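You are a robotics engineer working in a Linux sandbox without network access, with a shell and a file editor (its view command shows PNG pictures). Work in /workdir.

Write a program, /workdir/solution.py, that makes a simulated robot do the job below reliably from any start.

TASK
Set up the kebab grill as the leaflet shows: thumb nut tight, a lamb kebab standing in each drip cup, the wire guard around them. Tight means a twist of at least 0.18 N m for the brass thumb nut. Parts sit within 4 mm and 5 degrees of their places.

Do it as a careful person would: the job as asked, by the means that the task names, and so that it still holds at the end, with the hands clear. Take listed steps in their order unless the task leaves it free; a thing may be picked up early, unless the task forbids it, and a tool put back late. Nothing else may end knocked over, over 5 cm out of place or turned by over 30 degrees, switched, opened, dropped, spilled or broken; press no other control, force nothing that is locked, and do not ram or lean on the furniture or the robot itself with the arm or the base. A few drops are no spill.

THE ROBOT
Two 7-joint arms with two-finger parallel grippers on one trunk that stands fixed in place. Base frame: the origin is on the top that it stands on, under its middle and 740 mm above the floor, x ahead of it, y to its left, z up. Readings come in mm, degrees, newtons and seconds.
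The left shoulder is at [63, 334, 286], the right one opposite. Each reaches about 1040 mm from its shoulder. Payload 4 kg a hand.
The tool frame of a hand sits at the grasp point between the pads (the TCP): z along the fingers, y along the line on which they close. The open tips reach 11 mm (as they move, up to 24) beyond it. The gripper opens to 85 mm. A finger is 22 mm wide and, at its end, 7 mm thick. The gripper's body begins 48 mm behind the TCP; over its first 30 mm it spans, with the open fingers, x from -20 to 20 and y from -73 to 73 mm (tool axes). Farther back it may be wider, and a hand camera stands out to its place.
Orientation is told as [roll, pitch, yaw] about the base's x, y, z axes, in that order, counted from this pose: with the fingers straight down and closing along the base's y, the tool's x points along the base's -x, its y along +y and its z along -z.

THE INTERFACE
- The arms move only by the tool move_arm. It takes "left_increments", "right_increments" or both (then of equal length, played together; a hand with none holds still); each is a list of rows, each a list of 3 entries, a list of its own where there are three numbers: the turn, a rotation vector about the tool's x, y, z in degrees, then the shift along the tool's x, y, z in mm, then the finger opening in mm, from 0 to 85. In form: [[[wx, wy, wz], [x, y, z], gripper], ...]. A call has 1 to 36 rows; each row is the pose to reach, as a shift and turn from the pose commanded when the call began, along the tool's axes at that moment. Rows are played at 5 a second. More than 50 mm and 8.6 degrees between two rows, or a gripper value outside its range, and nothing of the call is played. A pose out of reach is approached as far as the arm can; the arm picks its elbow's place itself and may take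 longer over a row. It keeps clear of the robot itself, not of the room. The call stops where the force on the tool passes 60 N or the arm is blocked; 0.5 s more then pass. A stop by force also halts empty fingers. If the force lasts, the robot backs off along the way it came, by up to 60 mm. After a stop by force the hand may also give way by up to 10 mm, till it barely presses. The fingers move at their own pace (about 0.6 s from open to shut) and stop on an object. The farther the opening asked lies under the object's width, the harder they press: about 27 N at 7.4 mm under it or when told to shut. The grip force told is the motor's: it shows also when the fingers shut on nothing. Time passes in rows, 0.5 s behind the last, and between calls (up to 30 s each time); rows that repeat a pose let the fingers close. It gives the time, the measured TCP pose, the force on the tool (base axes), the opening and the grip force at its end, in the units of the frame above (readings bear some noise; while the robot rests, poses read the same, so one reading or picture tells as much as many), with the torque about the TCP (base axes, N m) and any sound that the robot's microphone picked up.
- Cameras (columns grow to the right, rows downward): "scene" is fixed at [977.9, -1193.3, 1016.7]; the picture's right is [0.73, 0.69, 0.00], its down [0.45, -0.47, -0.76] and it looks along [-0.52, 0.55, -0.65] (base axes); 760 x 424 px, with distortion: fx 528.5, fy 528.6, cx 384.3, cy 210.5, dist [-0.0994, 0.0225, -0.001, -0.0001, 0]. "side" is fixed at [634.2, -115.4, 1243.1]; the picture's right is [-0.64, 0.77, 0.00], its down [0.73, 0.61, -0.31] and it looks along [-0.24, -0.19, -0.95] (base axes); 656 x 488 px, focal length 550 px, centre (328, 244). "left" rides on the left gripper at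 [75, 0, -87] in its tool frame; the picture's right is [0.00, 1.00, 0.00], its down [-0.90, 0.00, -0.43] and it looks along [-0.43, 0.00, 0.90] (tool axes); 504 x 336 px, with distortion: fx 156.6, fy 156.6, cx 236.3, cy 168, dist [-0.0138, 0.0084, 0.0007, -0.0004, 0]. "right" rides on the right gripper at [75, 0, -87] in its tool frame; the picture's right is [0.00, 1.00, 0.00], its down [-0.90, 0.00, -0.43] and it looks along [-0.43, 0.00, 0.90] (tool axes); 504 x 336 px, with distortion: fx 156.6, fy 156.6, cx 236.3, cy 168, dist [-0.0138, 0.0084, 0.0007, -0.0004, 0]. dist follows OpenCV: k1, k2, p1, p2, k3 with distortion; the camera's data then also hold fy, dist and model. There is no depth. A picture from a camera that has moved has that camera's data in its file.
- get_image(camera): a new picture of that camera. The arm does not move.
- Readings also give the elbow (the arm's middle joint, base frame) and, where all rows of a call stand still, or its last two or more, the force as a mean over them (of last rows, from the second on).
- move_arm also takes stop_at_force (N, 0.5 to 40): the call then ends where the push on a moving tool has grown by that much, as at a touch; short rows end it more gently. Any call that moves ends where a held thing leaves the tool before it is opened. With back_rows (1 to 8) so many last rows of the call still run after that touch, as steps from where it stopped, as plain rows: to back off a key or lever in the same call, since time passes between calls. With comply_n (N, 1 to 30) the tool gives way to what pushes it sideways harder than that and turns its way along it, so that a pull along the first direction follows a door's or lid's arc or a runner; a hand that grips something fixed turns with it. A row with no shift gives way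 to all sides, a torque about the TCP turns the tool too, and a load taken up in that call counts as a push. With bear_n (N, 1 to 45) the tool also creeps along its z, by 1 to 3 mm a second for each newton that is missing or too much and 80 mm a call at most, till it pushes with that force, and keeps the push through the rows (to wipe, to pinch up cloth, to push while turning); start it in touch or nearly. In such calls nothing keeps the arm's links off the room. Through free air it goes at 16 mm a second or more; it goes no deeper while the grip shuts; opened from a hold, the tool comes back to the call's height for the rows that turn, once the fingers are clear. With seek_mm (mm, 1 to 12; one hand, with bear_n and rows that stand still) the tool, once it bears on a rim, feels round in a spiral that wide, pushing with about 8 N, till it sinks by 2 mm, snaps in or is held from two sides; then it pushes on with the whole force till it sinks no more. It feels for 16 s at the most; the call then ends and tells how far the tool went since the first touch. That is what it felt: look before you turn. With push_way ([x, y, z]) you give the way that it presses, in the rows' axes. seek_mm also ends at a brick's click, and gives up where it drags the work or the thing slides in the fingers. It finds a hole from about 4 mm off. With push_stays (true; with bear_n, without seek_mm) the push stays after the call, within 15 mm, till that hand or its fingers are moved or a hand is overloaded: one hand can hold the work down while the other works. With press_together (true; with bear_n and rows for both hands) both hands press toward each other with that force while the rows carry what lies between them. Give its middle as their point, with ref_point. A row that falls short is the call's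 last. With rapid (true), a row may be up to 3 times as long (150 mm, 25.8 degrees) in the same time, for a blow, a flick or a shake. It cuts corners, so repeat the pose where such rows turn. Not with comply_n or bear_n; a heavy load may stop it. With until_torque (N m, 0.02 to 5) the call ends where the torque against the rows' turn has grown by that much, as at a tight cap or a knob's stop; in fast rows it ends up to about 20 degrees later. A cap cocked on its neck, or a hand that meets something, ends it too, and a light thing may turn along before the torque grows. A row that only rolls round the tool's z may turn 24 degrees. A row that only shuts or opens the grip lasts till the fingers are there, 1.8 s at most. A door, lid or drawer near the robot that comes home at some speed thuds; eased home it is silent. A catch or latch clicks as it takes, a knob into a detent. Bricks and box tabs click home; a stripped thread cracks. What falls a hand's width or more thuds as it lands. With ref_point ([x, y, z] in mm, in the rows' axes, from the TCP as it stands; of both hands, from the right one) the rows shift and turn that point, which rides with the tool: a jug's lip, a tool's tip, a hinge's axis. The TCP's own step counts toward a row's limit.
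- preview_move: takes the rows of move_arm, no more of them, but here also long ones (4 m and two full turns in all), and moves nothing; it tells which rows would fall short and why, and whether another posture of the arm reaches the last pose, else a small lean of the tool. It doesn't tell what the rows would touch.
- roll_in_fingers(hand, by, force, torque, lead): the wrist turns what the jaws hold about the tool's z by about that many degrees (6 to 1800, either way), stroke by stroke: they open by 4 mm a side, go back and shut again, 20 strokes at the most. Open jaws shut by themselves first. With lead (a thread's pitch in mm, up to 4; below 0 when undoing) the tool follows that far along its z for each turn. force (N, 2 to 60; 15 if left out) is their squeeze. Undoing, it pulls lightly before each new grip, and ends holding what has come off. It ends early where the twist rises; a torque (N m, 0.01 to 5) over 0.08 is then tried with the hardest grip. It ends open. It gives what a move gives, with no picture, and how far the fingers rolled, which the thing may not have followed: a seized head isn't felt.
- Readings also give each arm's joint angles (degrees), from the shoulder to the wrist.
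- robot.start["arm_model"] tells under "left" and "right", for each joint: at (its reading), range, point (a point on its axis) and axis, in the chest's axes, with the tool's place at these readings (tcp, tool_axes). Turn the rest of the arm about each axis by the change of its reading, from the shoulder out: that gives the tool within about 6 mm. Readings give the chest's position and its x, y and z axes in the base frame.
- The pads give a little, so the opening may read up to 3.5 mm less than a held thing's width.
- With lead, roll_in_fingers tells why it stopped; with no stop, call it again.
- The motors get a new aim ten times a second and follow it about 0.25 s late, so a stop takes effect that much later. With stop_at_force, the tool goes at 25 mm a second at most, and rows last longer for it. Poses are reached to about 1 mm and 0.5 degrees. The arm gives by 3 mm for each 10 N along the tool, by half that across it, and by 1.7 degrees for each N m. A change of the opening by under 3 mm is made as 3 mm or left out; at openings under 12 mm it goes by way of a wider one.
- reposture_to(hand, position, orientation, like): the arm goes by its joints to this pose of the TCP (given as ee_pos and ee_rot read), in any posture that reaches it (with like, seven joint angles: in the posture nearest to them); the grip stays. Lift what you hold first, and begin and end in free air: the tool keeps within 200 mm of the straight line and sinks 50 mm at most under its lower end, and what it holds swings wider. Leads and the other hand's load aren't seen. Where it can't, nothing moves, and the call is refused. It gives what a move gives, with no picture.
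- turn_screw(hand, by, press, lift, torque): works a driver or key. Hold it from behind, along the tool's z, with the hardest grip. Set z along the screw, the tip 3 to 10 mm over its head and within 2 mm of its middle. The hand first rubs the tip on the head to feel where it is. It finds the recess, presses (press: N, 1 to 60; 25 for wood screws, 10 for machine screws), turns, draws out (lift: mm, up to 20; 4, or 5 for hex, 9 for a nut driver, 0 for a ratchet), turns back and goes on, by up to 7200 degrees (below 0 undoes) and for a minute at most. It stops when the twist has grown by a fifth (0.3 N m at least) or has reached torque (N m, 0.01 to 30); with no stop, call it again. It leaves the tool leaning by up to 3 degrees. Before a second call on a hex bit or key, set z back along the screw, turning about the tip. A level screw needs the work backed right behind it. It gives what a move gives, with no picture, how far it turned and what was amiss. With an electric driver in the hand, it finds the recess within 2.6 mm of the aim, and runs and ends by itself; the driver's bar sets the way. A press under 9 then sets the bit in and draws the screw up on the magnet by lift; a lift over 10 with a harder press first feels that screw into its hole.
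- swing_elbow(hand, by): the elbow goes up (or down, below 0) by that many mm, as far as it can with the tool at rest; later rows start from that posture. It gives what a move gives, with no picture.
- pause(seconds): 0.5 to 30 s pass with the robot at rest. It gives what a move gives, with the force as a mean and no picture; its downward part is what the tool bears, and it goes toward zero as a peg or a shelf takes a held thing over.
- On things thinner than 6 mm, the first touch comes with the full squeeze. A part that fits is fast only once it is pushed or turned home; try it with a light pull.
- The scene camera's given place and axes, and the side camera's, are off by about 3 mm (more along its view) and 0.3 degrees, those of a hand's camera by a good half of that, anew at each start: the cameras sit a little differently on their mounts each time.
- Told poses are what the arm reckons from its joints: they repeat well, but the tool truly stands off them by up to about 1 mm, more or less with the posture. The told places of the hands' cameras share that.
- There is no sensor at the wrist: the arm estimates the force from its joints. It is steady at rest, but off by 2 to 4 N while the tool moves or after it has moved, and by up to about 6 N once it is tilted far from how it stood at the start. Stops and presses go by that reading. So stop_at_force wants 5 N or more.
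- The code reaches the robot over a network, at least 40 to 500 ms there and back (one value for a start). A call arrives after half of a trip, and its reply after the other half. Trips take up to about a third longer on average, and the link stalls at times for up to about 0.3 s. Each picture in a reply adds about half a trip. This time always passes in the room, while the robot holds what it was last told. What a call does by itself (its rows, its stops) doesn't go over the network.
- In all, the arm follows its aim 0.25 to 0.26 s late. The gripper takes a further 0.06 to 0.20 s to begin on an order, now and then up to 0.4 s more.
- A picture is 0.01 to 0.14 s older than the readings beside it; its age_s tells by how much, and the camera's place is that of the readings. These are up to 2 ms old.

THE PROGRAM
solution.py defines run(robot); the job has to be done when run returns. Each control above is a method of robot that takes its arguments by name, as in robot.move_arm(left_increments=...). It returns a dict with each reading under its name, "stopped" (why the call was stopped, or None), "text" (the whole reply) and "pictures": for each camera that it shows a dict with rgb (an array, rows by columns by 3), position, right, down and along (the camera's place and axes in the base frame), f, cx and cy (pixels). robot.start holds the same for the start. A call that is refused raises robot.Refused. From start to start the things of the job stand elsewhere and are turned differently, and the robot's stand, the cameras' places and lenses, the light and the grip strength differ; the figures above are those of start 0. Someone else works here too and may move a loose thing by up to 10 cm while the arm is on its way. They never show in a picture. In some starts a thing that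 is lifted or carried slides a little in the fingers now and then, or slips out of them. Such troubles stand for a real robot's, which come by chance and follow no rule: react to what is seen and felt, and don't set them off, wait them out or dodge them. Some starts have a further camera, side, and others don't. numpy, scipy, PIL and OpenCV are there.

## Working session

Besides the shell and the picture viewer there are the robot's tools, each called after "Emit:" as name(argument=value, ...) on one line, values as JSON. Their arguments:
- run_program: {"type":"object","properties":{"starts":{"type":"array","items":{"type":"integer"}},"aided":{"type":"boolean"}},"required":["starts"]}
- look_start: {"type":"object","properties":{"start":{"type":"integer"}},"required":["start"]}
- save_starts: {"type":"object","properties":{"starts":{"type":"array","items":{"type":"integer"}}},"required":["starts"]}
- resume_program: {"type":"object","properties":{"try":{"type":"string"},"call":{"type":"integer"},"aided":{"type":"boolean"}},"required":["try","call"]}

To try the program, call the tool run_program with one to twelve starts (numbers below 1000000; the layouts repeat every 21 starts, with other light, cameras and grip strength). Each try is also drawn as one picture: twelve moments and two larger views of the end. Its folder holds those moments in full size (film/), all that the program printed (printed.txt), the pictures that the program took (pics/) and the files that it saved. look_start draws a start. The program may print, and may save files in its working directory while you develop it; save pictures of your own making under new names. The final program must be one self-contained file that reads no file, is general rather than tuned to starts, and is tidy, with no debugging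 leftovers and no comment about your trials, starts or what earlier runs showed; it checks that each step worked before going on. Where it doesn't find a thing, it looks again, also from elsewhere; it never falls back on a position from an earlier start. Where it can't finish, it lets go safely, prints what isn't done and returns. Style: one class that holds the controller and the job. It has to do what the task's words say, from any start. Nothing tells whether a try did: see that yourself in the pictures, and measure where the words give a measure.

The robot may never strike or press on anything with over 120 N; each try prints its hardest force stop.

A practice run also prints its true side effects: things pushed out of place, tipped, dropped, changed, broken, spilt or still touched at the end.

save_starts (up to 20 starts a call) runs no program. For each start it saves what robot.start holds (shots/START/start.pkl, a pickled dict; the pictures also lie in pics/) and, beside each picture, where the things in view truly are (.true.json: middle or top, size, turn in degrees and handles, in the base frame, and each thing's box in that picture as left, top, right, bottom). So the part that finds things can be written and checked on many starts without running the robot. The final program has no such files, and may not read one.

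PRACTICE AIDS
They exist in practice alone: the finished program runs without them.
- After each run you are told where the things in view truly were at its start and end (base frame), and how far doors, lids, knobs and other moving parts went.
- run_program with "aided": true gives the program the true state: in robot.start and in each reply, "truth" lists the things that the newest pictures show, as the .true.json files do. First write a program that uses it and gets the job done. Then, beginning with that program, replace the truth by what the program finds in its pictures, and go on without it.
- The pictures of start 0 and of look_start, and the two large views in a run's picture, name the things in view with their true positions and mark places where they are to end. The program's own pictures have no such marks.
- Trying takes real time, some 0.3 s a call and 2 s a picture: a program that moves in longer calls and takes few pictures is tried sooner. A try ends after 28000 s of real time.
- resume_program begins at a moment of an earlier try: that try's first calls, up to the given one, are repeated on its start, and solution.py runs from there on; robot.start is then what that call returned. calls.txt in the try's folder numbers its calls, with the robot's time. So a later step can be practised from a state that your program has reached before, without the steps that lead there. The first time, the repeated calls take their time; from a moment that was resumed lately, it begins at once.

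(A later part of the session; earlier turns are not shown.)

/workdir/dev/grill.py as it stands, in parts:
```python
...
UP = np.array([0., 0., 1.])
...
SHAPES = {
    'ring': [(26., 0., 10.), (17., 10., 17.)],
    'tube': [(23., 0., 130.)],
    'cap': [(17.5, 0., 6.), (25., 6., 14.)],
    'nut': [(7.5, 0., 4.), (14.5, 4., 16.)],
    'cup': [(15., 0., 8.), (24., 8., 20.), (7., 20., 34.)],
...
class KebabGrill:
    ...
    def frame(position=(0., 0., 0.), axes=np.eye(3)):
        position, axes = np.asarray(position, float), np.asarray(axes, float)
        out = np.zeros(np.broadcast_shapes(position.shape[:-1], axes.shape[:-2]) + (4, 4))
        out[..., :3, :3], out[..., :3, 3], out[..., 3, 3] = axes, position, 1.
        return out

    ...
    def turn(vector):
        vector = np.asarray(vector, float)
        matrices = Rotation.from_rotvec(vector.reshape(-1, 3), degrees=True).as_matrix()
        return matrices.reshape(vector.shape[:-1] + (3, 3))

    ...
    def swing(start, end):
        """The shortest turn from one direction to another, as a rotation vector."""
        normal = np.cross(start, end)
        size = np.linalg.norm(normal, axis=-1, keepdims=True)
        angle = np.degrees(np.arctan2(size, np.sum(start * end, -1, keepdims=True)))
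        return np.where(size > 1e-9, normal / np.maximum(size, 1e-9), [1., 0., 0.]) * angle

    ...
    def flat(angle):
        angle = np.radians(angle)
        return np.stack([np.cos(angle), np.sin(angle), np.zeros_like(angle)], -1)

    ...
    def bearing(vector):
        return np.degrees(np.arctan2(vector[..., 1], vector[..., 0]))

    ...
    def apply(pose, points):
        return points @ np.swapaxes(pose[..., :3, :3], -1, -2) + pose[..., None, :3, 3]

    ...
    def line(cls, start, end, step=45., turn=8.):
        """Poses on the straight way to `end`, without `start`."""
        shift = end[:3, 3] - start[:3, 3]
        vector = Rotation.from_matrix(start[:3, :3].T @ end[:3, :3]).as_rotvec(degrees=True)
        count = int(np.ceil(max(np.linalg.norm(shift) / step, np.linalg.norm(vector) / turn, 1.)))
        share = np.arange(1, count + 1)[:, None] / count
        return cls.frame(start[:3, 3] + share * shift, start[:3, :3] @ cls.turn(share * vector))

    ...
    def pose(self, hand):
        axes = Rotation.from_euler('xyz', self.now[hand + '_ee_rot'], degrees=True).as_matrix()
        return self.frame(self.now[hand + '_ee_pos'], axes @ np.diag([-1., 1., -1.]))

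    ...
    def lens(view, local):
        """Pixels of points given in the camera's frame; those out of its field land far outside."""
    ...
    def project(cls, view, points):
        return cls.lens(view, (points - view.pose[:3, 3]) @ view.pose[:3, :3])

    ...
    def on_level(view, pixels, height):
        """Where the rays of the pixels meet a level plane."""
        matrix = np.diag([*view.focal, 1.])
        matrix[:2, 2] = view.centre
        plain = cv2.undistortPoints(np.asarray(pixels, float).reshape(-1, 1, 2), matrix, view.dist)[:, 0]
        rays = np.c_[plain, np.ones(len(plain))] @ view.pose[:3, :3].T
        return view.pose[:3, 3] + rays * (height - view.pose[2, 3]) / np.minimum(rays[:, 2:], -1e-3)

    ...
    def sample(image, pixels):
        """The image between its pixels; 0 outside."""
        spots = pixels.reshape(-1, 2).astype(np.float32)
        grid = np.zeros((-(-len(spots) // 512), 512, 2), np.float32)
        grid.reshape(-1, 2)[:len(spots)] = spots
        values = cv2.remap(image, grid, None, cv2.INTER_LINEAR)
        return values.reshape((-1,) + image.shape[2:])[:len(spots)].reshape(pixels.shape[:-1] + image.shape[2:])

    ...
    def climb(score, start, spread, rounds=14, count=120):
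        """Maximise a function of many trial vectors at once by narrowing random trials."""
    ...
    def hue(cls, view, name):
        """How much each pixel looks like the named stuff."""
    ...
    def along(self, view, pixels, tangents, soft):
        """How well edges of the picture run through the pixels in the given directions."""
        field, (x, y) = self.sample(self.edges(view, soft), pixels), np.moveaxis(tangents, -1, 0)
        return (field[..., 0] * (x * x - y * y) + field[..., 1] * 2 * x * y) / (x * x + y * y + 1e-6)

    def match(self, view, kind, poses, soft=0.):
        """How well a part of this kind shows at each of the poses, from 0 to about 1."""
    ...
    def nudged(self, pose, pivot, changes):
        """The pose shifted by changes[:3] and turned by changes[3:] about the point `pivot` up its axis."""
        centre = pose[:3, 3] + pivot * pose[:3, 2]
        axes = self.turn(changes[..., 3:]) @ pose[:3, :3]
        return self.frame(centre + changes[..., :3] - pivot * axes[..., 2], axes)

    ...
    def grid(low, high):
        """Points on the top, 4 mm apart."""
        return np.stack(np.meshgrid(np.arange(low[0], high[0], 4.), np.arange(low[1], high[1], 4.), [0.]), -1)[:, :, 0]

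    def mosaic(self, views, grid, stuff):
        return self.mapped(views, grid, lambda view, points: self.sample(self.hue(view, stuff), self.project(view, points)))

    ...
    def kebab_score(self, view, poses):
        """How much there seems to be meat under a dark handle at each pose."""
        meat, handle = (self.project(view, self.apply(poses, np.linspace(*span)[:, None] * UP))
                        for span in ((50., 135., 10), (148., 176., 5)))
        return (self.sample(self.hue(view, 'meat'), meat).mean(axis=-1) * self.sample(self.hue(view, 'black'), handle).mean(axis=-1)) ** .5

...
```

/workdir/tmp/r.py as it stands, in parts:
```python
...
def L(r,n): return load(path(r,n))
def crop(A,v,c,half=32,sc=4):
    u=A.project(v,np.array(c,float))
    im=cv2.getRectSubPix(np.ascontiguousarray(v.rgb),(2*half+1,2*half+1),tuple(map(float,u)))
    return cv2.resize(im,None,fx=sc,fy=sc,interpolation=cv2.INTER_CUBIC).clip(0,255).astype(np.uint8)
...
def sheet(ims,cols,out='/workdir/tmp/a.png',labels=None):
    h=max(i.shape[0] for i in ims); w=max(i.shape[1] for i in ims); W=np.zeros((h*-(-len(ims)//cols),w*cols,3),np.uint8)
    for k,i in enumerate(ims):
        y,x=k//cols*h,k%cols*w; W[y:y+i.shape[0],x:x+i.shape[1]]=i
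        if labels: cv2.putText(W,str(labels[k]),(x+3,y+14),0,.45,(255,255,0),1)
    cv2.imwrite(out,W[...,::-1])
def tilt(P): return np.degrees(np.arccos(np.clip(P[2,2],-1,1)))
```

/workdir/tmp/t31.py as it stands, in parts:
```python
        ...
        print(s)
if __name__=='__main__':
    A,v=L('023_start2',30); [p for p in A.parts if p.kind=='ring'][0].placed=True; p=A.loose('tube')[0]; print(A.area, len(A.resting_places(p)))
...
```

Emit:
run_program(starts=[5,13,19], aided=true)

```text
start 5: the program ran to its end; ended at 841 s after 471 calls; force stops 0; side effects: none; picture: runs/033_start5/film.png
truly, at the start (base frame, mm): orange grill base middle [245.0, 0.0, 102.0], turned 90.0 degrees; ceramic ring middle [215.0, -179.0, 19.0], turned 90.0 degrees; glass tube middle [274.0, -487.0, 65.0], turned -142.0 degrees; tube cap middle [152.0, -268.0, 9.0], turned 178.0 degrees; drip cup middle [401.0, -390.0, 27.0], turned -177.0 degrees; lamb kebab middle [383.0, 171.0, 100.0], turned 90.0 degrees; drip cup middle [372.0, -493.0, 17.0], turned 128.0 degrees; lamb kebab middle [323.0, 168.0, 100.0], turned 140.0 degrees; drip cup middle [375.0, -253.0, 27.0], turned 90.0 degrees; lamb kebab middle [263.0, 171.0, 100.0], turned -170.0 degrees; drip cup middle [436.0, -151.0, 21.0], turned -103.0 degrees; lamb kebab middle [207.0, 167.0, 100.0], turned -120.0 degrees; drip cup middle [279.0, -397.0, 27.0], turned 94.0 degrees; lamb kebab middle [357.0, 219.0, 100.0], turned -70.0 degrees; drip cup middle [176.0, -341.0, 27.0], turned -175.0 degrees; lamb kebab middle [297.0, 223.0, 100.0], turned -20.0 degrees
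truly, at the end (base frame, mm): orange grill base middle [245.0, 0.0, 102.0], turned 90.0 degrees; ceramic ring middle [210.0, -174.0, 19.0], turned 89.0 degrees; glass tube middle [274.0, -487.0, 65.0], turned -142.0 degrees; tube cap middle [152.0, -268.0, 9.0], turned 178.0 degrees; drip cup middle [481.0, -382.0, 17.0], turned -11.0 degrees; lamb kebab middle [389.0, 166.0, 100.0], turned 90.0 degrees; drip cup middle [422.0, -589.0, 17.0], turned 98.0 degrees; lamb kebab middle [322.0, 169.0, 100.0], turned 145.0 degrees; drip cup middle [248.0, -207.0, 27.0], turned 128.0 degrees; lamb kebab middle [117.0, 172.0, 13.0], turned -141.0 degrees; drip cup middle [476.0, -127.0, 17.0], turned -39.0 degrees; lamb kebab middle [273.0, 96.0, 60.0], turned 178.0 degrees; drip cup middle [273.0, -344.0, 27.0], turned 92.0 degrees; lamb kebab middle [357.0, 123.0, 39.0], turned 42.0 degrees; drip cup middle [176.0, -340.0, 27.0], turned -172.0 degrees; lamb kebab middle [297.0, 224.0, 100.0], turned -14.0 degrees
kebab from [208. 166.  10.] h 128 -> ([273.0, 96.0, 60.0], 76, 178.0) pic 29
kebab from [300. 226.  10.] h 58 -> ([297.0, 224.0, 100.0], 2, -14.0) pic 37
kebab from [359. 218.  10.] h 100 -> ([357.0, 123.0, 39.0], 112, 42.0) pic 45
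kebab from [321. 167.  10.] h 52 -> ([322.0, 168.0, 100.0], 2, 146.0) pic 53
kebab from [237. 225.  10.] h 77 -> [] pic 61
kebab from [261. 173.  10.] h 53 -> ([389.0, 166.0, 100.0], 4, 90.0) pic 68
cup from [ 372. -494.   -1.] h 131 -> ([422.0, -589.0, 17.0], 0, 98.0) pic 75
cup from [ 402. -391.    9.] h 134 -> ([481.0, -382.0, 17.0], 0, -11.0) pic 82
cup from [ 294. -251.    8.] h 98 -> ([273.0, -344.0, 27.0], 0, 92.0) pic 91
cup from [ 174. -341.    9.] h 75 -> ([176.0, -340.0, 27.0], 0, -172.0) pic 98
cup from [ 376. -253.    9.] h 92 -> ([248.0, -204.0, 28.0], 6, 121.0) pic 105
cup from [ 430. -150.    5.] h 126 -> ([476.0, -127.0, 17.0], 138, -39.0) pic 112
ring from [ 215. -177.    9.] h 76 -> ([210.0, -174.0, 19.0], 0, 89.0) pic 119
nut from [ 134. -461.   -1.] h 76 -> [] pic 126

start 13: the program ran to its end; ended at 675 s after 453 calls; force stops 0; side effects: kebab4 on the floor; picture: runs/033_start13/film.png
truly, at the start (base frame, mm): orange grill base middle [345.0, -300.0, 102.0], turned 90.0 degrees; ceramic ring middle [315.0, -479.0, 19.0], turned 90.0 degrees; glass tube middle [362.0, -693.0, 75.0], turned -137.0 degrees; tube cap middle [279.0, -550.0, 17.0], turned 163.0 degrees; drip cup middle [233.0, -630.0, 17.0], turned 138.0 degrees; lamb kebab middle [483.0, -129.0, 100.0], turned 90.0 degrees; drip cup middle [443.0, -627.0, 27.0], turned -139.0 degrees; lamb kebab middle [423.0, -132.0, 100.0], turned 140.0 degrees; drip cup middle [509.0, -557.0, 27.0], turned -88.0 degrees; lamb kebab middle [363.0, -129.0, 100.0], turned -170.0 degrees; drip cup middle [533.0, -486.0, 22.0], turned -129.0 degrees; lamb kebab middle [307.0, -133.0, 100.0], turned -120.0 degrees; drip cup middle [477.0, -728.0, 27.0], turned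 1.0 degrees; lamb kebab middle [457.0, -81.0, 100.0], turned -70.0 degrees; drip cup middle [327.0, -781.0, 17.0], turned 70.0 degrees; lamb kebab middle [397.0, -77.0, 100.0], turned -20.0 degrees
truly, at the end (base frame, mm): orange grill base middle [345.0, -300.0, 102.0], turned 90.0 degrees; ceramic ring middle [336.0, -419.0, 24.0], turned -53.0 degrees; glass tube middle [362.0, -693.0, 75.0], turned -137.0 degrees; tube cap middle [278.0, -553.0, 17.0], turned 167.0 degrees; drip cup middle [324.0, -574.0, 27.0], turned 107.0 degrees; lamb kebab middle [518.0, -231.0, 23.0], turned 171.0 degrees; drip cup middle [408.0, -619.0, 27.0], turned -131.0 degrees; lamb kebab middle [422.0, -134.0, 100.0], turned 143.0 degrees; drip cup middle [486.0, -520.0, 27.0], turned -93.0 degrees; lamb kebab middle [415.0, -21.0, 13.0], turned 95.0 degrees; drip cup middle [533.0, -486.0, 22.0], turned -129.0 degrees; lamb kebab middle [366.0, -200.0, 59.0], turned -160.0 degrees; drip cup middle [476.0, -729.0, 27.0], turned 10.0 degrees; lamb kebab middle [1157.0, 71.0, -727.0], turned 12.0 degrees; drip cup middle [325.0, -780.0, 17.0], turned 74.0 degrees; lamb kebab middle [445.0, 21.0, 13.0], turned 102.0 degrees
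kebab from [ 308. -135.   10.] h 57 -> ([366.0, -200.0, 59.0], 76, -160.0) pic 29
kebab from [336. -76.  10.] h 98 -> [] pic 37
kebab from [399. -76.  10.] h 105 -> ([447.0, 13.0, 13.0], 90, 109.0) pic 42
kebab from [ 421. -132.   10.] h 82 -> ([423.0, -135.0, 100.0], 3, 143.0) pic 50
kebab from [458. -83.  10.] h 79 -> ([1157.0, 71.0, -727.0], 90, 12.0) pic 58
kebab from [ 480. -127.   10.] h 52 -> ([518.0, -231.0, 23.0], 101, 171.0) pic 63
kebab from [ 361. -127.   10.] h 67 -> ([415.0, -21.0, 13.0], 90, 95.0) pic 71
cup from [ 477. -729.    9.] h 75 -> ([476.0, -729.0, 27.0], 0, 10.0) pic 78
cup from [ 326. -781.   -0.] h 75 -> ([325.0, -780.0, 17.0], 0, 74.0) pic 85
cup from [ 394. -551.    8.] h 91 -> ([533.0, -486.0, 22.0], 33, -129.0) pic 92
cup from [ 231. -629.    0.] h 117 -> ([324.0, -574.0, 27.0], 139, 107.0) pic 99
cup from [ 443. -625.    8.] h 137 -> ([408.0, -619.0, 27.0], 0, -131.0) pic 106
cup from [ 508. -557.   11.] h 132 -> ([486.0, -520.0, 27.0], 0, -93.0) pic 113
cap from [ 277. -549.   11.] h 75 -> ([278.0, -553.0, 17.0], 0, 167.0) pic 120
ring from [ 314. -478.   11.] h 126 -> ([336.0, -419.0, 24.0], 106, -53.0) pic 127

start 19: the program ran to its end; ended at 828 s after 488 calls; force stops 0; side effects: grill cup1 on the floor; kebab4 on the floor; kebab2 broken; kebab4 broken; picture: runs/033_start19/film.png
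truly, at the start (base frame, mm): orange grill base middle [245.0, -250.0, 102.0], turned 90.0 degrees; ceramic ring middle [215.0, -429.0, 19.0], turned 90.0 degrees; glass tube middle [221.0, -678.0, 75.0], turned -169.0 degrees; tube cap middle [215.0, -503.0, 17.0], turned 90.0 degrees; drip cup middle [433.0, -599.0, 22.0], turned -108.0 degrees; lamb kebab middle [383.0, -79.0, 100.0], turned 90.0 degrees; drip cup middle [433.0, -700.0, 18.0], turned 5.0 degrees; lamb kebab middle [323.0, -82.0, 100.0], turned 140.0 degrees; drip cup middle [375.0, -503.0, 27.0], turned 90.0 degrees; lamb kebab middle [263.0, -79.0, 100.0], turned -170.0 degrees; drip cup middle [428.0, -340.0, 17.0], turned 107.0 degrees; lamb kebab middle [207.0, -83.0, 100.0], turned -120.0 degrees; drip cup middle [311.0, -611.0, 27.0], turned 74.0 degrees; lamb kebab middle [357.0, -31.0, 100.0], turned -70.0 degrees; drip cup middle [149.0, -695.0, 17.0], turned -120.0 degrees; lamb kebab middle [297.0, -27.0, 100.0], turned -20.0 degrees
truly, at the end (base frame, mm): orange grill base middle [245.0, -250.0, 102.0], turned 90.0 degrees; ceramic ring middle [215.0, -427.0, 19.0], turned 96.0 degrees; glass tube middle [221.0, -678.0, 75.0], turned -169.0 degrees; tube cap middle [153.0, -465.0, 12.0], turned 176.0 degrees; drip cup middle [438.0, -510.0, 18.0], turned 125.0 degrees; lamb kebab middle [287.0, -57.0, 48.0], turned 84.0 degrees; lamb kebab middle [214.0, -124.0, 12.0], turned 89.0 degrees; drip cup middle [348.0, -516.0, 27.0], turned 98.0 degrees; lamb kebab middle [140.0, -66.0, 33.0], turned -94.0 degrees; drip cup middle [341.0, -383.0, 17.0], turned -167.0 degrees; lamb kebab middle [185.0, 27.0, 36.0], turned 149.0 degrees; drip cup middle [285.0, -590.0, 27.0],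 turned 86.0 degrees; lamb kebab middle [819.0, 32.0, -728.0], turned -70.0 degrees; drip cup middle [154.0, -693.0, 18.0], turned -122.0 degrees; lamb kebab middle [333.0, 45.0, 12.0], turned 119.0 degrees; drip cup middle [281.0, -542.0, 27.0], turned 0.0 degrees
kebab from [208. -83.  10.] h 87 -> ([185.0, 26.0, 36.0], 110, 148.0) pic 29
kebab from [236. -24.  10.] h 65 -> [] pic 37
kebab from [321. -81.  10.] h 109 -> ([214.0, -124.0, 12.0], 90, 89.0) pic 42
kebab from [299. -24.  10.] h 131 -> ([333.0, 45.0, 12.0], 90, 119.0) pic 50
kebab from [358. -32.  10.] h 85 -> ([819.0, 32.0, -728.0], 90, -70.0) pic 58
kebab from [380. -76.  10.] h 111 -> ([287.0, -58.0, 48.0], 90, 84.0) pic 63
kebab from [260. -76.  10.] h 91 -> ([140.0, -66.0, 33.0], 108, -94.0) pic 71
cup from [ 311. -608.    9.] h 124 -> ([285.0, -590.0, 27.0], 0, 86.0) pic 78
cup from [ 282. -539.    9.] h 75 -> [] pic 85
cup from [ 147. -694.   -1.] h 76 -> ([154.0, -693.0, 18.0], 6, -122.0) pic 89
cup from [ 432. -699.    1.] h 100 -> ([1490.0, -910.0, -723.0], 0, -82.0) pic 96
cup from [ 375. -501.    9.] h 135 -> ([348.0, -516.0, 27.0], 0, 98.0) pic 100
cup from [ 430. -337.    0.] h 84 -> ([341.0, -383.0, 17.0], 180, -167.0) pic 107
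cup from [ 426. -596.    6.] h 76 -> ([438.0, -510.0, 18.0], 6, 125.0) pic 114
cap from [ 215. -501.   11.] h 120 -> ([153.0, -465.0, 12.0], 18, 176.0) pic 121
ring from [ 216. -427.   12.] h 73 -> ([215.0, -427.0, 19.0], 0, 96.0) pic 128
nut from [ 299. -699.    2.] h 73 -> [] pic 135
```

```bash
cd /workdir/tmp && cat > cases.py <<'E'
# run, first picture (2 far, 1 extra, 3 near), kind, centre, tilt
SMALL=[('033_start5',112,'cup',[476,-127,17],138),('033_start13',92,'cup',[533,-486,22],33),('033_start13',99,'cup',[324,-574,27],139),
('033_start13',127,'ring',[336,-419,24],106),('033_start19',107,'cup',[341,-383,17],180),('033_start19',121,'cap',[153,-465,12],18),
('033_start5',105,'cup',[248,-204,28],6),('033_start5',75,'cup',[422,-589,17],0),('033_start5',82,'cup',[481,-382,17],0),('033_start5',119,'ring',[210,-174,19],0),
('033_start13',120,'cap',[278,-553,17],0),('033_start19',114,'cup',[438,-510,18],6),('033_start19',89,'cup',[154,-693,18],6),('033_start19',128,'ring',[215,-427,19],0),
('033_start5',126,'nut',[134,-461,8],-1),('033_start19',135,'nut',[299,-699,8],-1)]
KEB=[('033_start5',29,[273,96,60],76),('033_start5',45,[357,123,39],112),('033_start13',29,[366,-200,59],76),('033_start13',42,[447,13,13],90),
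('033_start13',63,[518,-231,23],101),('033_start13',71,[415,-21,13],90),('033_start19',29,[185,26,36],110),('033_start19',42,[214,-124,12],90),
('033_start19',50,[333,45,12],90),('033_start19',63,[287,-58,48],90),('033_start19',71,[140,-66,33],108)]
E
python - <<'E'
from r import *; from cases import *
ims=[]
for r,n,k,c,t in SMALL[:6]+SMALL[-2:]:
    for i in range(5):
        try: A,v=L(r,n+i); ims.append(crop(A,v,c,30,3))
        except IndexError: ims.append(np.zeros((183,183,3),np.uint8))
a=np.vstack([np.hstack(ims[i*5:i*5+5]) for i in range(8)])
ims=[]
for r,n,c,t in KEB[:8]:
    for i in (0,2,3):
        A,v=L(r,n+i); ims.append(crop(A,v,c,60,1.5)[:183,:183] if 0 else cv2.resize(crop(A,v,c,60,2),(183,183),interpolation=cv2.INTER_AREA))
b=np.vstack([np.hstack(ims[i*3:i*3+3]) for i in range(8)])
cv2.imwrite('a.png',np.hstack([a,b])[...,::-1])
E
```

```text
(no output)
```

View /workdir/tmp/a.png

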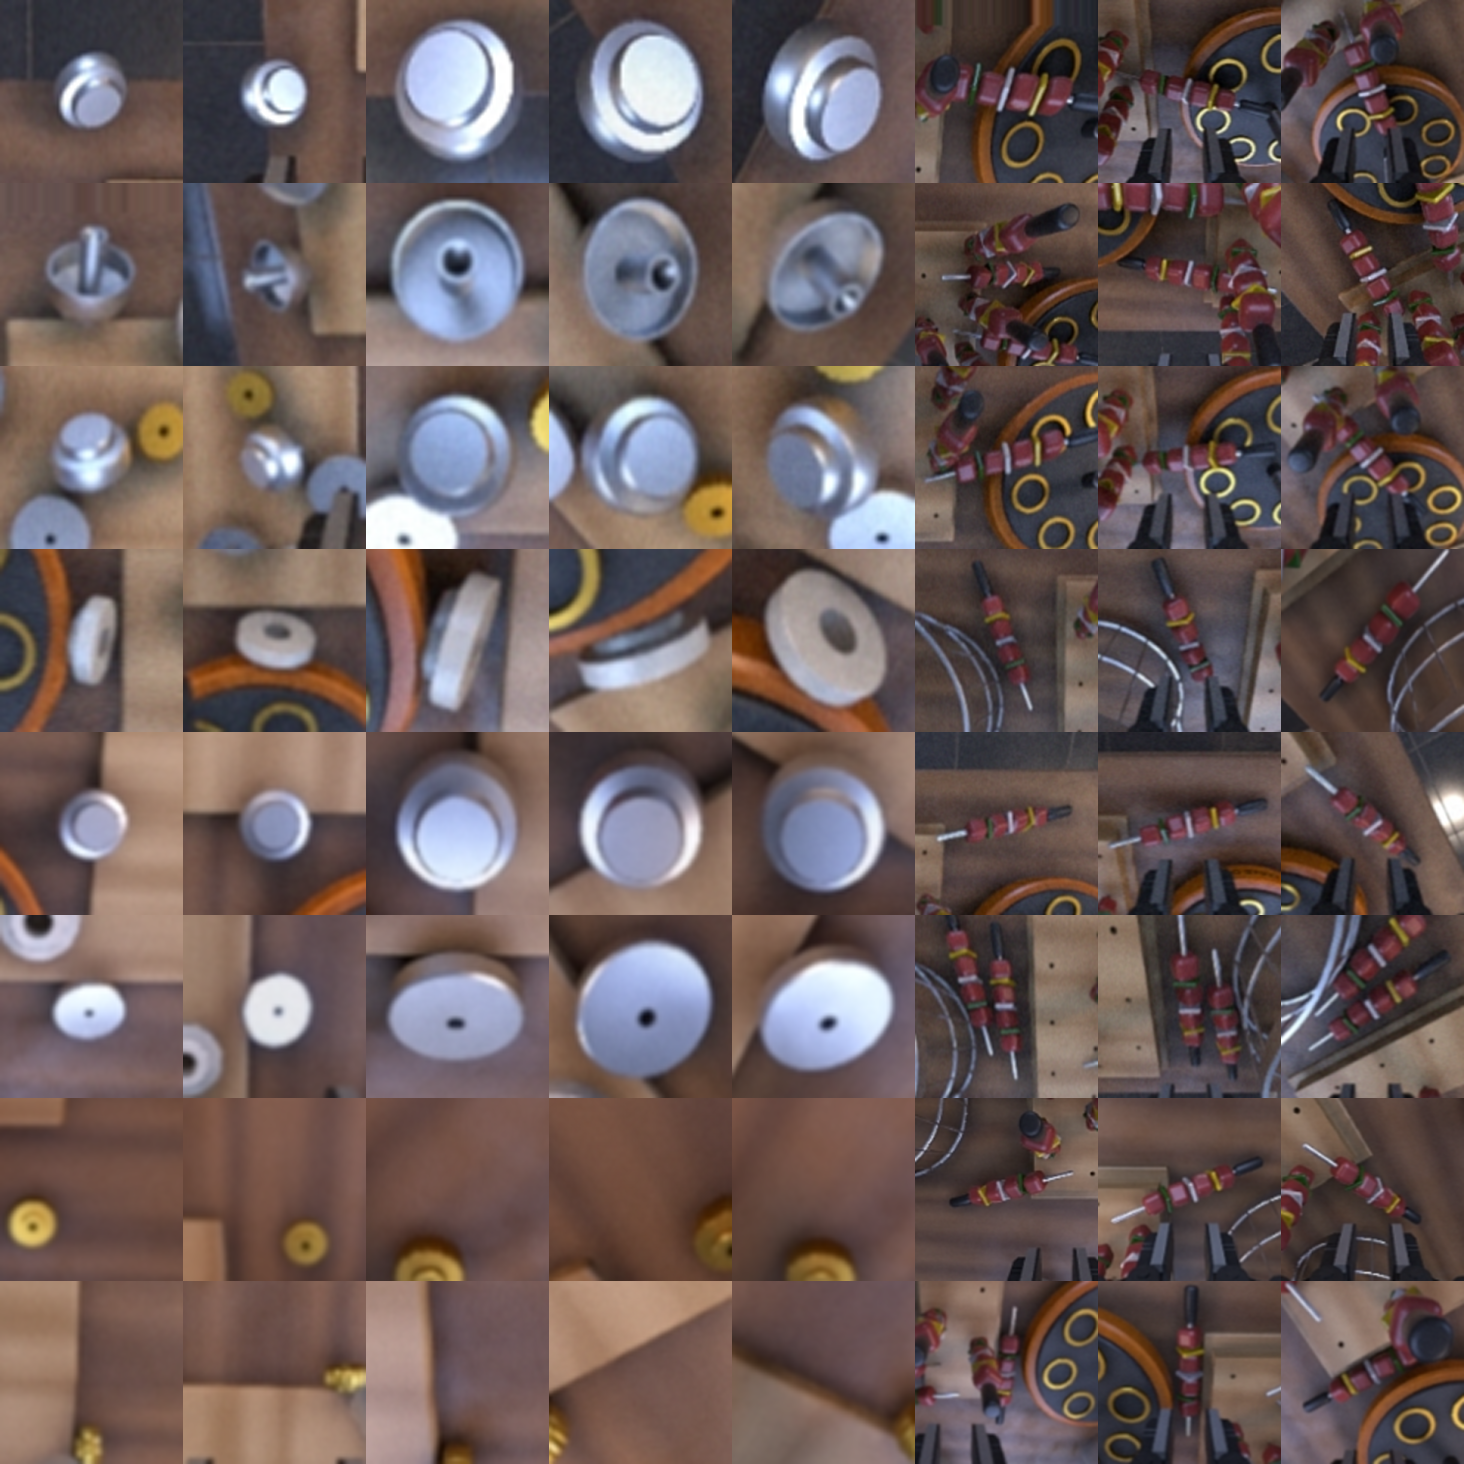

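```bash
cd /workdir/tmp && cat > g1.py <<'E'
from r import *; from cases import *
K=KebabGrill
PROFILES={'ring':[(26.2,26.2,0.,10.),(17.,17.,10.,17.3)],'cap':[(17.5,17.5,0.,6.),(25.2,25.2,6.,13.5)],'nut':[(7.5,7.5,0.,4.),(14.5,14.5,4.,16.)],
 'cup':[(15.,15.,0.,8.),(21.5,24.,8.,20.3),(6.3,6.3,20.3,34.)]}
HOLES={'ring':(8.8,(0,1)),'cap':(3.,(0,1)),'nut':(3.,(0,1)),'cup':(4.,(1,))}
def edge_points(self,view,kind,poses):
    local=(np.linalg.inv(view.pose)@poses).astype(np.float32); eye=np.linalg.inv(local)[:,None,:3,3]
    points,steps=[],[]
    for r0,r1,low,high in PROFILES[kind]:
        for r,z in ((r0,low),(r1,high)):
            around=self.flat(np.linspace(0,360,int(6+r*.8),endpoint=False))
            points.append(r*around+z*UP+0*eye); steps.append(np.cross(UP,around)*r*6.28/len(around)+0*eye)
        graze=np.degrees(np.arccos(np.minimum(r1/np.hypot(eye[...,0],eye[...,1]),1.)))
        for side in (-1,1):
            out=self.flat(self.bearing(eye)+side*graze)
            step=out*(r1-r0)+(high-low)*UP
            points.append(r0*out+low*UP+np.array([.25,.5,.75])[:,None]*step); steps.append(np.repeat(step/3*(graze>0)[...,None],3,1))
    points,steps=np.concatenate(points,1).astype(np.float32),np.concatenate(steps,1).astype(np.float32)
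    ray=eye-points; shown=np.ones(points.shape[:2],bool)
    nearest=-(points*ray)[...,:2].sum(-1)/((ray*ray)[...,:2].sum(-1)+1e-6)
    for r0,r1,low,high in PROFILES[kind]:
        a,b=(low+.3-points[...,2])/ray[...,2],(high-.3-points[...,2])/ray[...,2]
        a,b=np.maximum(np.minimum(a,b),0),np.maximum(a,b)
        spot=points+np.clip(nearest,a,b)[...,None]*ray
        shown&=(b<=a)|(np.hypot(spot[...,0],spot[...,1])>r0+(r1-r0)*(spot[...,2]-low)/(high-low)-.3)
    pixels=self.lens(view,self.apply(local,points)); tang=self.lens(view,self.apply(local,points+steps*.1))-pixels
    return local,eye[:,0],pixels,tang,shown
def outline(self,view,kind,poses,soft=0.,W=(.2,)):
    local,eye,pixels,tang,shown=edge_points(self,view,kind,poses)
    w=shown*np.linalg.norm(tang,axis=-1)
    total=(w*self.along(view,pixels,tang,soft)).sum(1)/(w.sum(1)+1e-6)
    r,ends=HOLES[kind]; H=PROFILES[kind][-1][-1]
    around=self.flat(np.arange(0,360,45.)); top=eye[:,2]>H/2
    at=(top*H)[:,None,None]*UP
    hole,wall=(self.sample(self.hue(view,'light'),self.lens(view,self.apply(local,q*around+at))) for q in (r*.5,r+2.5))
    face=np.clip(2*abs(eye[:,2]-H/2)/np.linalg.norm(eye,axis=1)-.4,0,1)*(top|(0 in ends))
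    return (total+W[0]*face*np.tanh((wall-hole)/.3).mean(1))/(1+W[0]*face*.8)
def pose_at(self,kind,centre,axis):
    return self.frame(centre-SHAPES[kind][-1][2]/2*axis,self.turn(self.swing(UP,axis)))
def dirs(n):
    z=1-(np.arange(n)+.5)*2/n; return K.flat(np.arange(n)*137.508)*np.sqrt(1-z*z)[:,None]+z[:,None]*UP
def climbfit(self,views,kind,pose,sh,le,soft,rounds=8,count=64):
    H=SHAPES[kind][-1][2]/2
    F=np.zeros((5,6)); F[:3,:3]=np.eye(3)*sh; F[3:,3:]=pose[:3,:2].T*le
    def score(t): 
        P=self.nudged(pose,H,t@F); return sum(outline(self,v,kind,P,soft) for v in views)/len(views)-.002*(t**2).sum(1)
    b,top=self.climb(score,np.zeros(5),np.ones(5),rounds,count); return self.nudged(pose,H,b@F),top
def anyway(self,views,kind,centre,spread=5.,keep=8):
    rng=np.random.default_rng(0); D=dirs(40); n=40
    P=pose_at(self,kind,centre+rng.normal(0,spread,(40,n,3))*[1,1,.7],D[:,None]+np.zeros((40,n,3)))
    S=(sum(outline(self,v,kind,P.reshape(-1,4,4),1.5) for v in views)/len(views)).reshape(40,n)
    out=[]
    for i in np.argsort(-S.max(1))[:keep]:
        p,s=climbfit(self,views,kind,P[i,S[i].argmax()],3.,14.,1.2,6)
        out.append(climbfit(self,views,kind,p,1.2,6.,0.,6))
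    return sorted(out,key=lambda o:-o[1])
def show(A,v,kind,pose,half=30,sc=3):
    c=pose[:3,3]+pose[:3,2]*SHAPES[kind][-1][2]/2; im=crop(A,v,c,half,sc); u=A.project(v,c)
    _,_,px,tg,sh=edge_points(A,v,kind,pose[None])
    for p in ((px[0][sh[0]]-u+half+.5)*sc-.5): cv2.circle(im,tuple(np.round(p).astype(int).tolist()),1,(0,255,0),-1)
    return im
if __name__=='__main__':
    ims=[]; rng=np.random.default_rng(1)
    SMALL[-2]=('033_start5',126,'nut',None,180); SMALL[-1]=('033_start19',135,'nut',None,90)
    for r,n,k,c,t in SMALL:
        vs=[]
        for i in range(5):
            try: A,v=L(r,n+i); vs.append(v)
            except IndexError: pass
        if c is None:
            g=A.grid(A.on_level(vs[0],[[236,168]],8)[0]-120,A.on_level(vs[0],[[236,168]],8)[0]+120); m=A.mosaic(vs[:2],g+8*UP,'brass'); c=g.reshape(-1,3)[m.argmax()]+8*UP
        for name,use in (('far',vs[:2]),('near',vs[2:])):
            t0=time.time(); o=anyway(A,use,k,np.array(c,float)+rng.normal(0,3,3)); p,s=o[0]
            alt=[x for x in o if x[0][:3,2]@p[:3,2]<.8]
            print(r,n,k,t,name,'tilt %.0f'%tilt(p),(p[:3,3]+p[:3,2]*SHAPES[k][-1][2]/2-c),'s %.2f'%s,'alt',alt and '%.2f/%.0f'%(alt[0][1],tilt(alt[0][0])),'%.1fs'%(time.time()-t0))
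        ims+=[show(A,v,k,p) for v in vs[2:5]]
    sheet(ims,6)
E
python g1.py
```

```text
033_start5 112 cup 138 far tilt 140 [ 0.1  0.7 -1.1] s 0.58 alt 0.53/18 1.3s
033_start5 112 cup 138 near tilt 138 [ 0.7  0.9 -0.2] s 0.63 alt 0.45/15 2.1s
033_start13 92 cup 33 far tilt 22 [0.9 1.4 3.1] s 0.29 alt 0.27/150 1.3s
033_start13 92 cup 33 near tilt 32 [-0.4  0.  -0.8] s 0.57 alt 0.45/18 2.3s
033_start13 99 cup 139 far tilt 173 [ 0.3  0.5 -1. ] s 0.38 alt 0.34/17 1.2s
033_start13 99 cup 139 near tilt 136 [-0.   0.3 -0.1] s 0.52 alt 0.35/9 1.8s
033_start13 127 ring 106 far tilt 107 [-0.3  0.8  3.6] s 0.64 alt 0.42/74 1.0s
033_start13 127 ring 106 near tilt 107 [-0.3  0.1 -0. ] s 0.59 alt 0.44/73 1.5s
033_start19 107 cup 180 far tilt 177 [-0.8  1.   2.1] s 0.57 alt 0.48/25 1.3s
033_start19 107 cup 180 near tilt 178 [-0.5  0.4  1.4] s 0.54 alt 0.36/14 1.8s
033_start19 121 cap 18 far tilt 16 [-1.   2.2 -0.7] s 0.82 alt 0.50/179 0.9s
033_start19 121 cap 18 near tilt 17 [-0.1  0.8  0.9] s 0.77 alt 0.45/171 1.4s
033_start5 105 cup 6 far tilt 3 [ 0.3  0.8 -3.2] s 0.64 alt 0.42/158 1.1s
033_start5 105 cup 6 near tilt 5 [-0.8  0.  -0.5] s 0.58 alt 0.39/38 1.8s
033_start5 75 cup 0 far tilt 1 [-0.6  0.4  3.3] s 0.72 alt 0.64/38 1.1s
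033_start5 75 cup 0 near tilt 1 [-0.2 -0.   0. ] s 0.68 alt 0.46/159 1.7s
033_start5 82 cup 0 far tilt 2 [-0.1  0.4 -0.5] s 0.67 alt 0.49/163 1.6s
033_start5 82 cup 0 near tilt 2 [-0.3  0.3 -0. ] s 0.70 alt 0.42/157 1.8s
033_start5 119 ring 0 far tilt 172 [-0.6  1.8 -3.8] s 0.88 alt 0.65/4 1.0s
033_start5 119 ring 0 near tilt 177 [ 0.9  1.7 -7.6] s 0.84 alt 0.77/3 1.4s
033_start13 120 cap 0 far tilt 8 [-1.8  1.  -0.6] s 0.88 alt 0.56/175 1.0s
033_start13 120 cap 0 near tilt 1 [-0.7  0.6 -0.1] s 0.82 alt 0.54/175 1.6s
033_start19 114 cup 6 far tilt 4 [ 1.2  0.9 -1.3] s 0.59 alt 0.40/178 1.2s
033_start19 114 cup 6 near tilt 2 [ 0.1 -0.2  0.2] s 0.66 alt 0.41/156 1.8s
033_start19 89 cup 6 far tilt 9 [-0.6  0.1 -0.4] s 0.74 alt 0.51/171 1.2s
033_start19 89 cup 6 near tilt 6 [-0.9  0.4  0.3] s 0.69 alt 0.42/153 1.8s
033_start19 128 ring 0 far tilt 177 [ 0.6  0.9 -4.7] s 0.90 alt 0.67/4 0.9s
033_start19 128 ring 0 near tilt 180 [ 0.9  0.1 -6.8] s 0.79 alt 0.68/3 1.4s
033_start5 126 nut 180 far tilt 49 [  3.7  -3.7 -12.1] s 0.46 alt 0.44/122 0.8s
033_start5 126 nut 180 near tilt 35 [ 5.  -7.6 -4.3] s 0.46 alt 0.43/145 1.3s
033_start19 135 nut 90 far tilt 80 [-2.3  1.8  4.8] s 0.43 alt 0.36/90 0.8s
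033_start19 135 nut 90 near tilt 91 [-7.4  7.7 -0.2] s 0.30 alt 0.27/33 1.2s
```

```bash
cd /workdir/tmp && python - <<'E'
from g1 import *
ims=[]
for r,n in (('033_start5',126),('033_start19',135)):
    vs=[L(r,n+i)[1] for i in range(5)]; A=L(r,n)[0]
    c0=[134,-461,8] if n==126 else [299,-699,8]
    g=A.grid(np.array(c0)-70,np.array(c0)+70); m=cv2.GaussianBlur(A.mosaic(vs,g+12*UP,'brass'),(0,0),2); c=g.reshape(-1,3)[m.argmax()]+8*UP
    o=anyway(A,vs[2:],'nut',c); print(c,[(round(tilt(p)),(p[:3,3]+8*p[:3,2]).round(1),round(s,2)) for p,s in o[:4]])
    ims+=[crop(A,v,c,20,6) for v in vs[2:]]+[show(A,v,'nut',o[0][0],20,6) for v in vs[2:]]
    for v in vs[2:]:
        u=A.project(v,c); im=cv2.getRectSubPix(A.hue(v,'brass'),(41,41),tuple(map(float,u))); ims.append(np.repeat(cv2.resize((im*250).clip(0,255),None,fx=6,fy=6).astype(np.uint8)[...,None],3,2))
    ims+=[ims[-1]*0]*3
sheet(ims,6)
E
```

```text
[ 116. -431.    8.] [(8, array([ 112.5, -424.3,    5.8]), np.float64(0.61)), (6, array([ 112.7, -423.5,    5.3]), np.float64(0.61)), (6, array([ 112.5, -424.1,    5.5]), np.float64(0.61)), (5, array([ 112.4, -424. ,    5.4]), np.float64(0.61))]
[ 253. -697.    8.] [(90, array([ 248.7, -697.8,   14.3]), np.float64(0.43)), (92, array([ 248.9, -697.7,   14.7]), np.float64(0.42)), (90, array([ 249.2, -701.3,   14.1]), np.float64(0.38)), (50, array([ 249.4, -700.1,   14.5]), np.float64(0.35))]
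```

View /workdir/tmp/a.png

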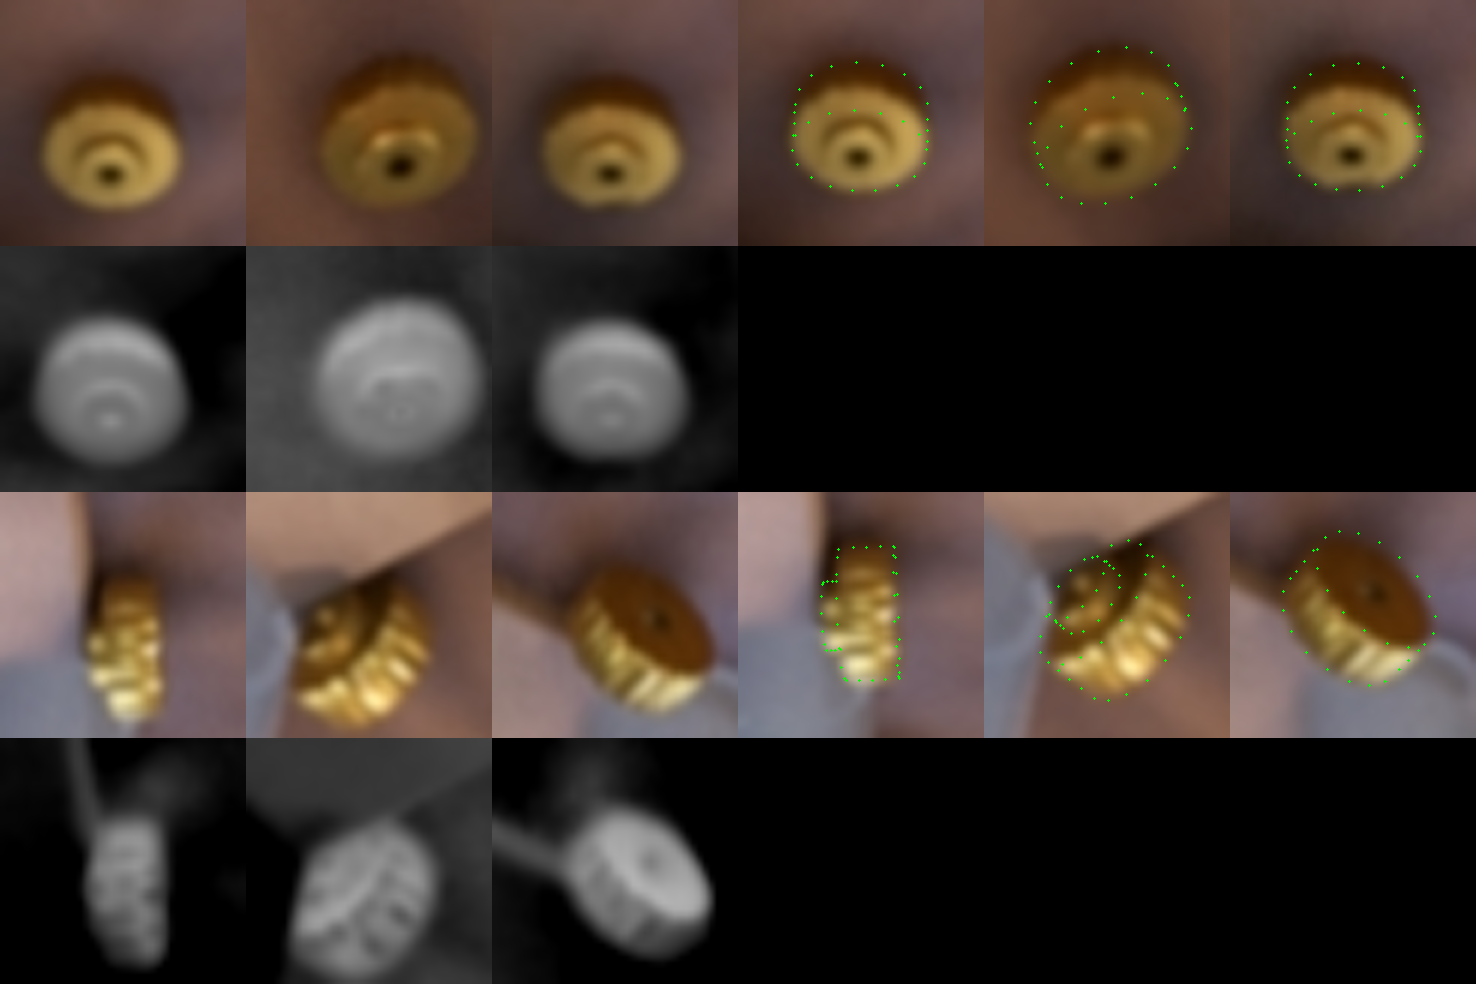

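```bash
cd /workdir/tmp && python - <<'E'
from g1 import *
import g1
vs=[L('033_start5',126+i)[1] for i in range(2,5)]; A=L('033_start5',126)[0]
def circ(vs,c,r0,z0,near=False):
    ar=A.flat(np.arange(0,360,10.))
    def sc(t):
        tot=0
        for v in vs:
            P=np.c_[t[:,:2],t[:,2]][:,None]+t[:,3,None,None]*ar; px=A.project(v,P); val=A.along(v,px,np.roll(px,1,1)-np.roll(px,-1,1),0.)
            if near: val=val*2*((v.pose[:3,3]-[*c,0])@ar.T>0)
            tot=tot+val.mean(1)
        return tot/len(vs)
    return A.climb(sc,[*c,z0,r0],[1,1,1.5,.7],20,200)
for r,z,near in ((14.5,11,False),(7.5,16,False),(7.5,11,True),(3,16,False),(14.5,0,True)): print(r,z,circ(vs,[112.5,-424],r,z,near))
for ax in (-UP,UP):
    p=pose_at(A,'nut',np.array([112.5,-424,8]),ax); p,s=climbfit(A,vs,'nut',p,1.,3.,0.); print(tilt(p),p[:3,3]+8*p[:3,2],s)
E
```

```text
14.5 11 (array([ 112.5, -423.8,   10.9,   15.2]), np.float64(0.6875152451482235))
7.5 16 (array([ 112.5, -423.8,   10.9,   15.2]), np.float64(0.6873460000693054))
7.5 11 (array([ 111.7, -422.4,    7.9,    7.1]), np.float64(0.37765137162904794))
3 16 (array([ 112.8, -424.1,   15.6,    2.6]), np.float64(0.7040209314634341))
14.5 0 (array([ 112.8, -423.6,    1.9,   14.5]), np.float64(0.7048716551071936))
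175.0023197674964 [ 112.6 -424.     8. ] 0.5879651107598476
1.1198912507553396 [ 112.7 -424.3    6. ] 0.5977020278238568
```

```bash
cd /workdir/tmp && python - <<'E'
from g1 import *
ims=[]
for r,n,c,t in [KEB[i] for i in (3,4,5,8)]:
    vs=[L(r,n+i)[1] for i in range(2,5)]; A=L(r,n)[0]; c=np.array(c,float)
    def ax(t): return A.flat(t[:,0])*np.sin(np.radians(tt))+np.cos(np.radians(tt))*UP
    tt=t
    hs=np.arange(0,360,.5)[:,None]; P=pose_at(A,'kebab',c,ax(hs))
    S=sum(A.kebab_score(v,P)+A.match(v,'kebab',P,.7) for v in vs); p=P[S.argmax()]
    for v in vs[:2]:
        side=np.cross(p[:3,2],v.pose[:3,3]-c); side/=np.linalg.norm(side)
        g=p[:3,3]+np.arange(-10,190,.2)[None,:,None]*p[:3,2]+np.arange(-17,17,.2)[:,None,None]*side
        im=A.sample(v.rgb,A.project(v,g)).clip(0,255).astype(np.uint8).copy()
        for z in range(0,181,10): cv2.line(im,((z+10)*5,0),((z+10)*5,12 if z%50 else 25),(0,255,255),1)
        ims.append(im)
a=np.vstack(ims)
A,v=L('032_start11',24); A.grill=np.array([245,200,0.])
out=[]
for z in (35,8,0):
    g=np.stack(np.meshgrid(np.arange(140,450,.65),np.arange(290,510,.5),[z]),-1)[:,:,0]
    im=A.sample(L('032_start11',112)[1].rgb if 0 else v.rgb,A.project(v,g)).clip(0,255).astype(np.uint8).copy()
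    for x in range(150,450,50): cv2.line(im,(int((x-140)/.65),0),(int((x-140)/.65),15),(0,255,255),1)
    for y in range(300,510,50): cv2.line(im,(0,(y-290)*2),(15,(y-290)*2),(0,255,255),1)
    out.append(im)
b=np.vstack(out); b=np.vstack([b,np.zeros((a.shape[0]-b.shape[0],)+b.shape[1:],np.uint8)])
cv2.imwrite('a.png',np.hstack([a,b])[...,::-1])
E
grep -E 'tip |examine.*kebab' ../runs/032_start11/log.txt | grep -v '\[[0-9]*\] kebab' | cut -c1-100
```

```text
[910|32] examine [70, 71] kebab[209.2 364.3  10. ]/0 moved [0.  0.1 0. ] [65. 67.] 
[921|32] tip 72 [-5.5  3.5 25. ] foot moved [-3.4 -0.   0.9]
[946|32] examine [75, 76] kebab[238.7 424.9  10. ]/0 moved [ 0.2 -0.1  0. ] [64. 67.] 
[957|33] tip 77 [-5.  -5.5 25. ] foot moved [-8.3  0.   2. ]
[983|33] examine [80, 81] kebab[298.6 424.9  10. ]/0 moved [-0.2  0.5  0. ] [60. 46.] 
[994|33] tip 82 [-4.  -5.5 25. ] foot moved [-5.3  0.   1.3]
[1031|35] examine [85, 86] kebab[317.3 359.6  10. ]/0 moved [-0.6 -0.7  0. ] [57. 56.] 
[1040|35] tip 87 [ 7.   6.5 25. ] foot moved [ 9.8  0.  -2.9]
[1062|36] examine [90, 91] kebab[358.8 414.1  10. ]/0 moved [0.2 0.4 0. ] [56. 57.] 
[1074|36] tip 92 [-3.5  4.  25. ] foot moved [ 5.8  0.  -1.7]
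[1106|38] examine [95, 96] kebab[259.7 371.5  10. ]/0 moved [-0.7  0.   0. ] [75. 72.] 
[1114|38] tip 97 [ 4.5 -4.  25. ] foot moved [ 5.   0.  -1.4]
[1137|39] examine [100, 101] kebab[377.9 372.2  10. ]/0 moved [ 0.2 -0.3  0. ] [73. 76.] 
[1145|39] tip 102 [ 6. -4. 25.] foot moved [ 6.7  0.  -2. ]
```

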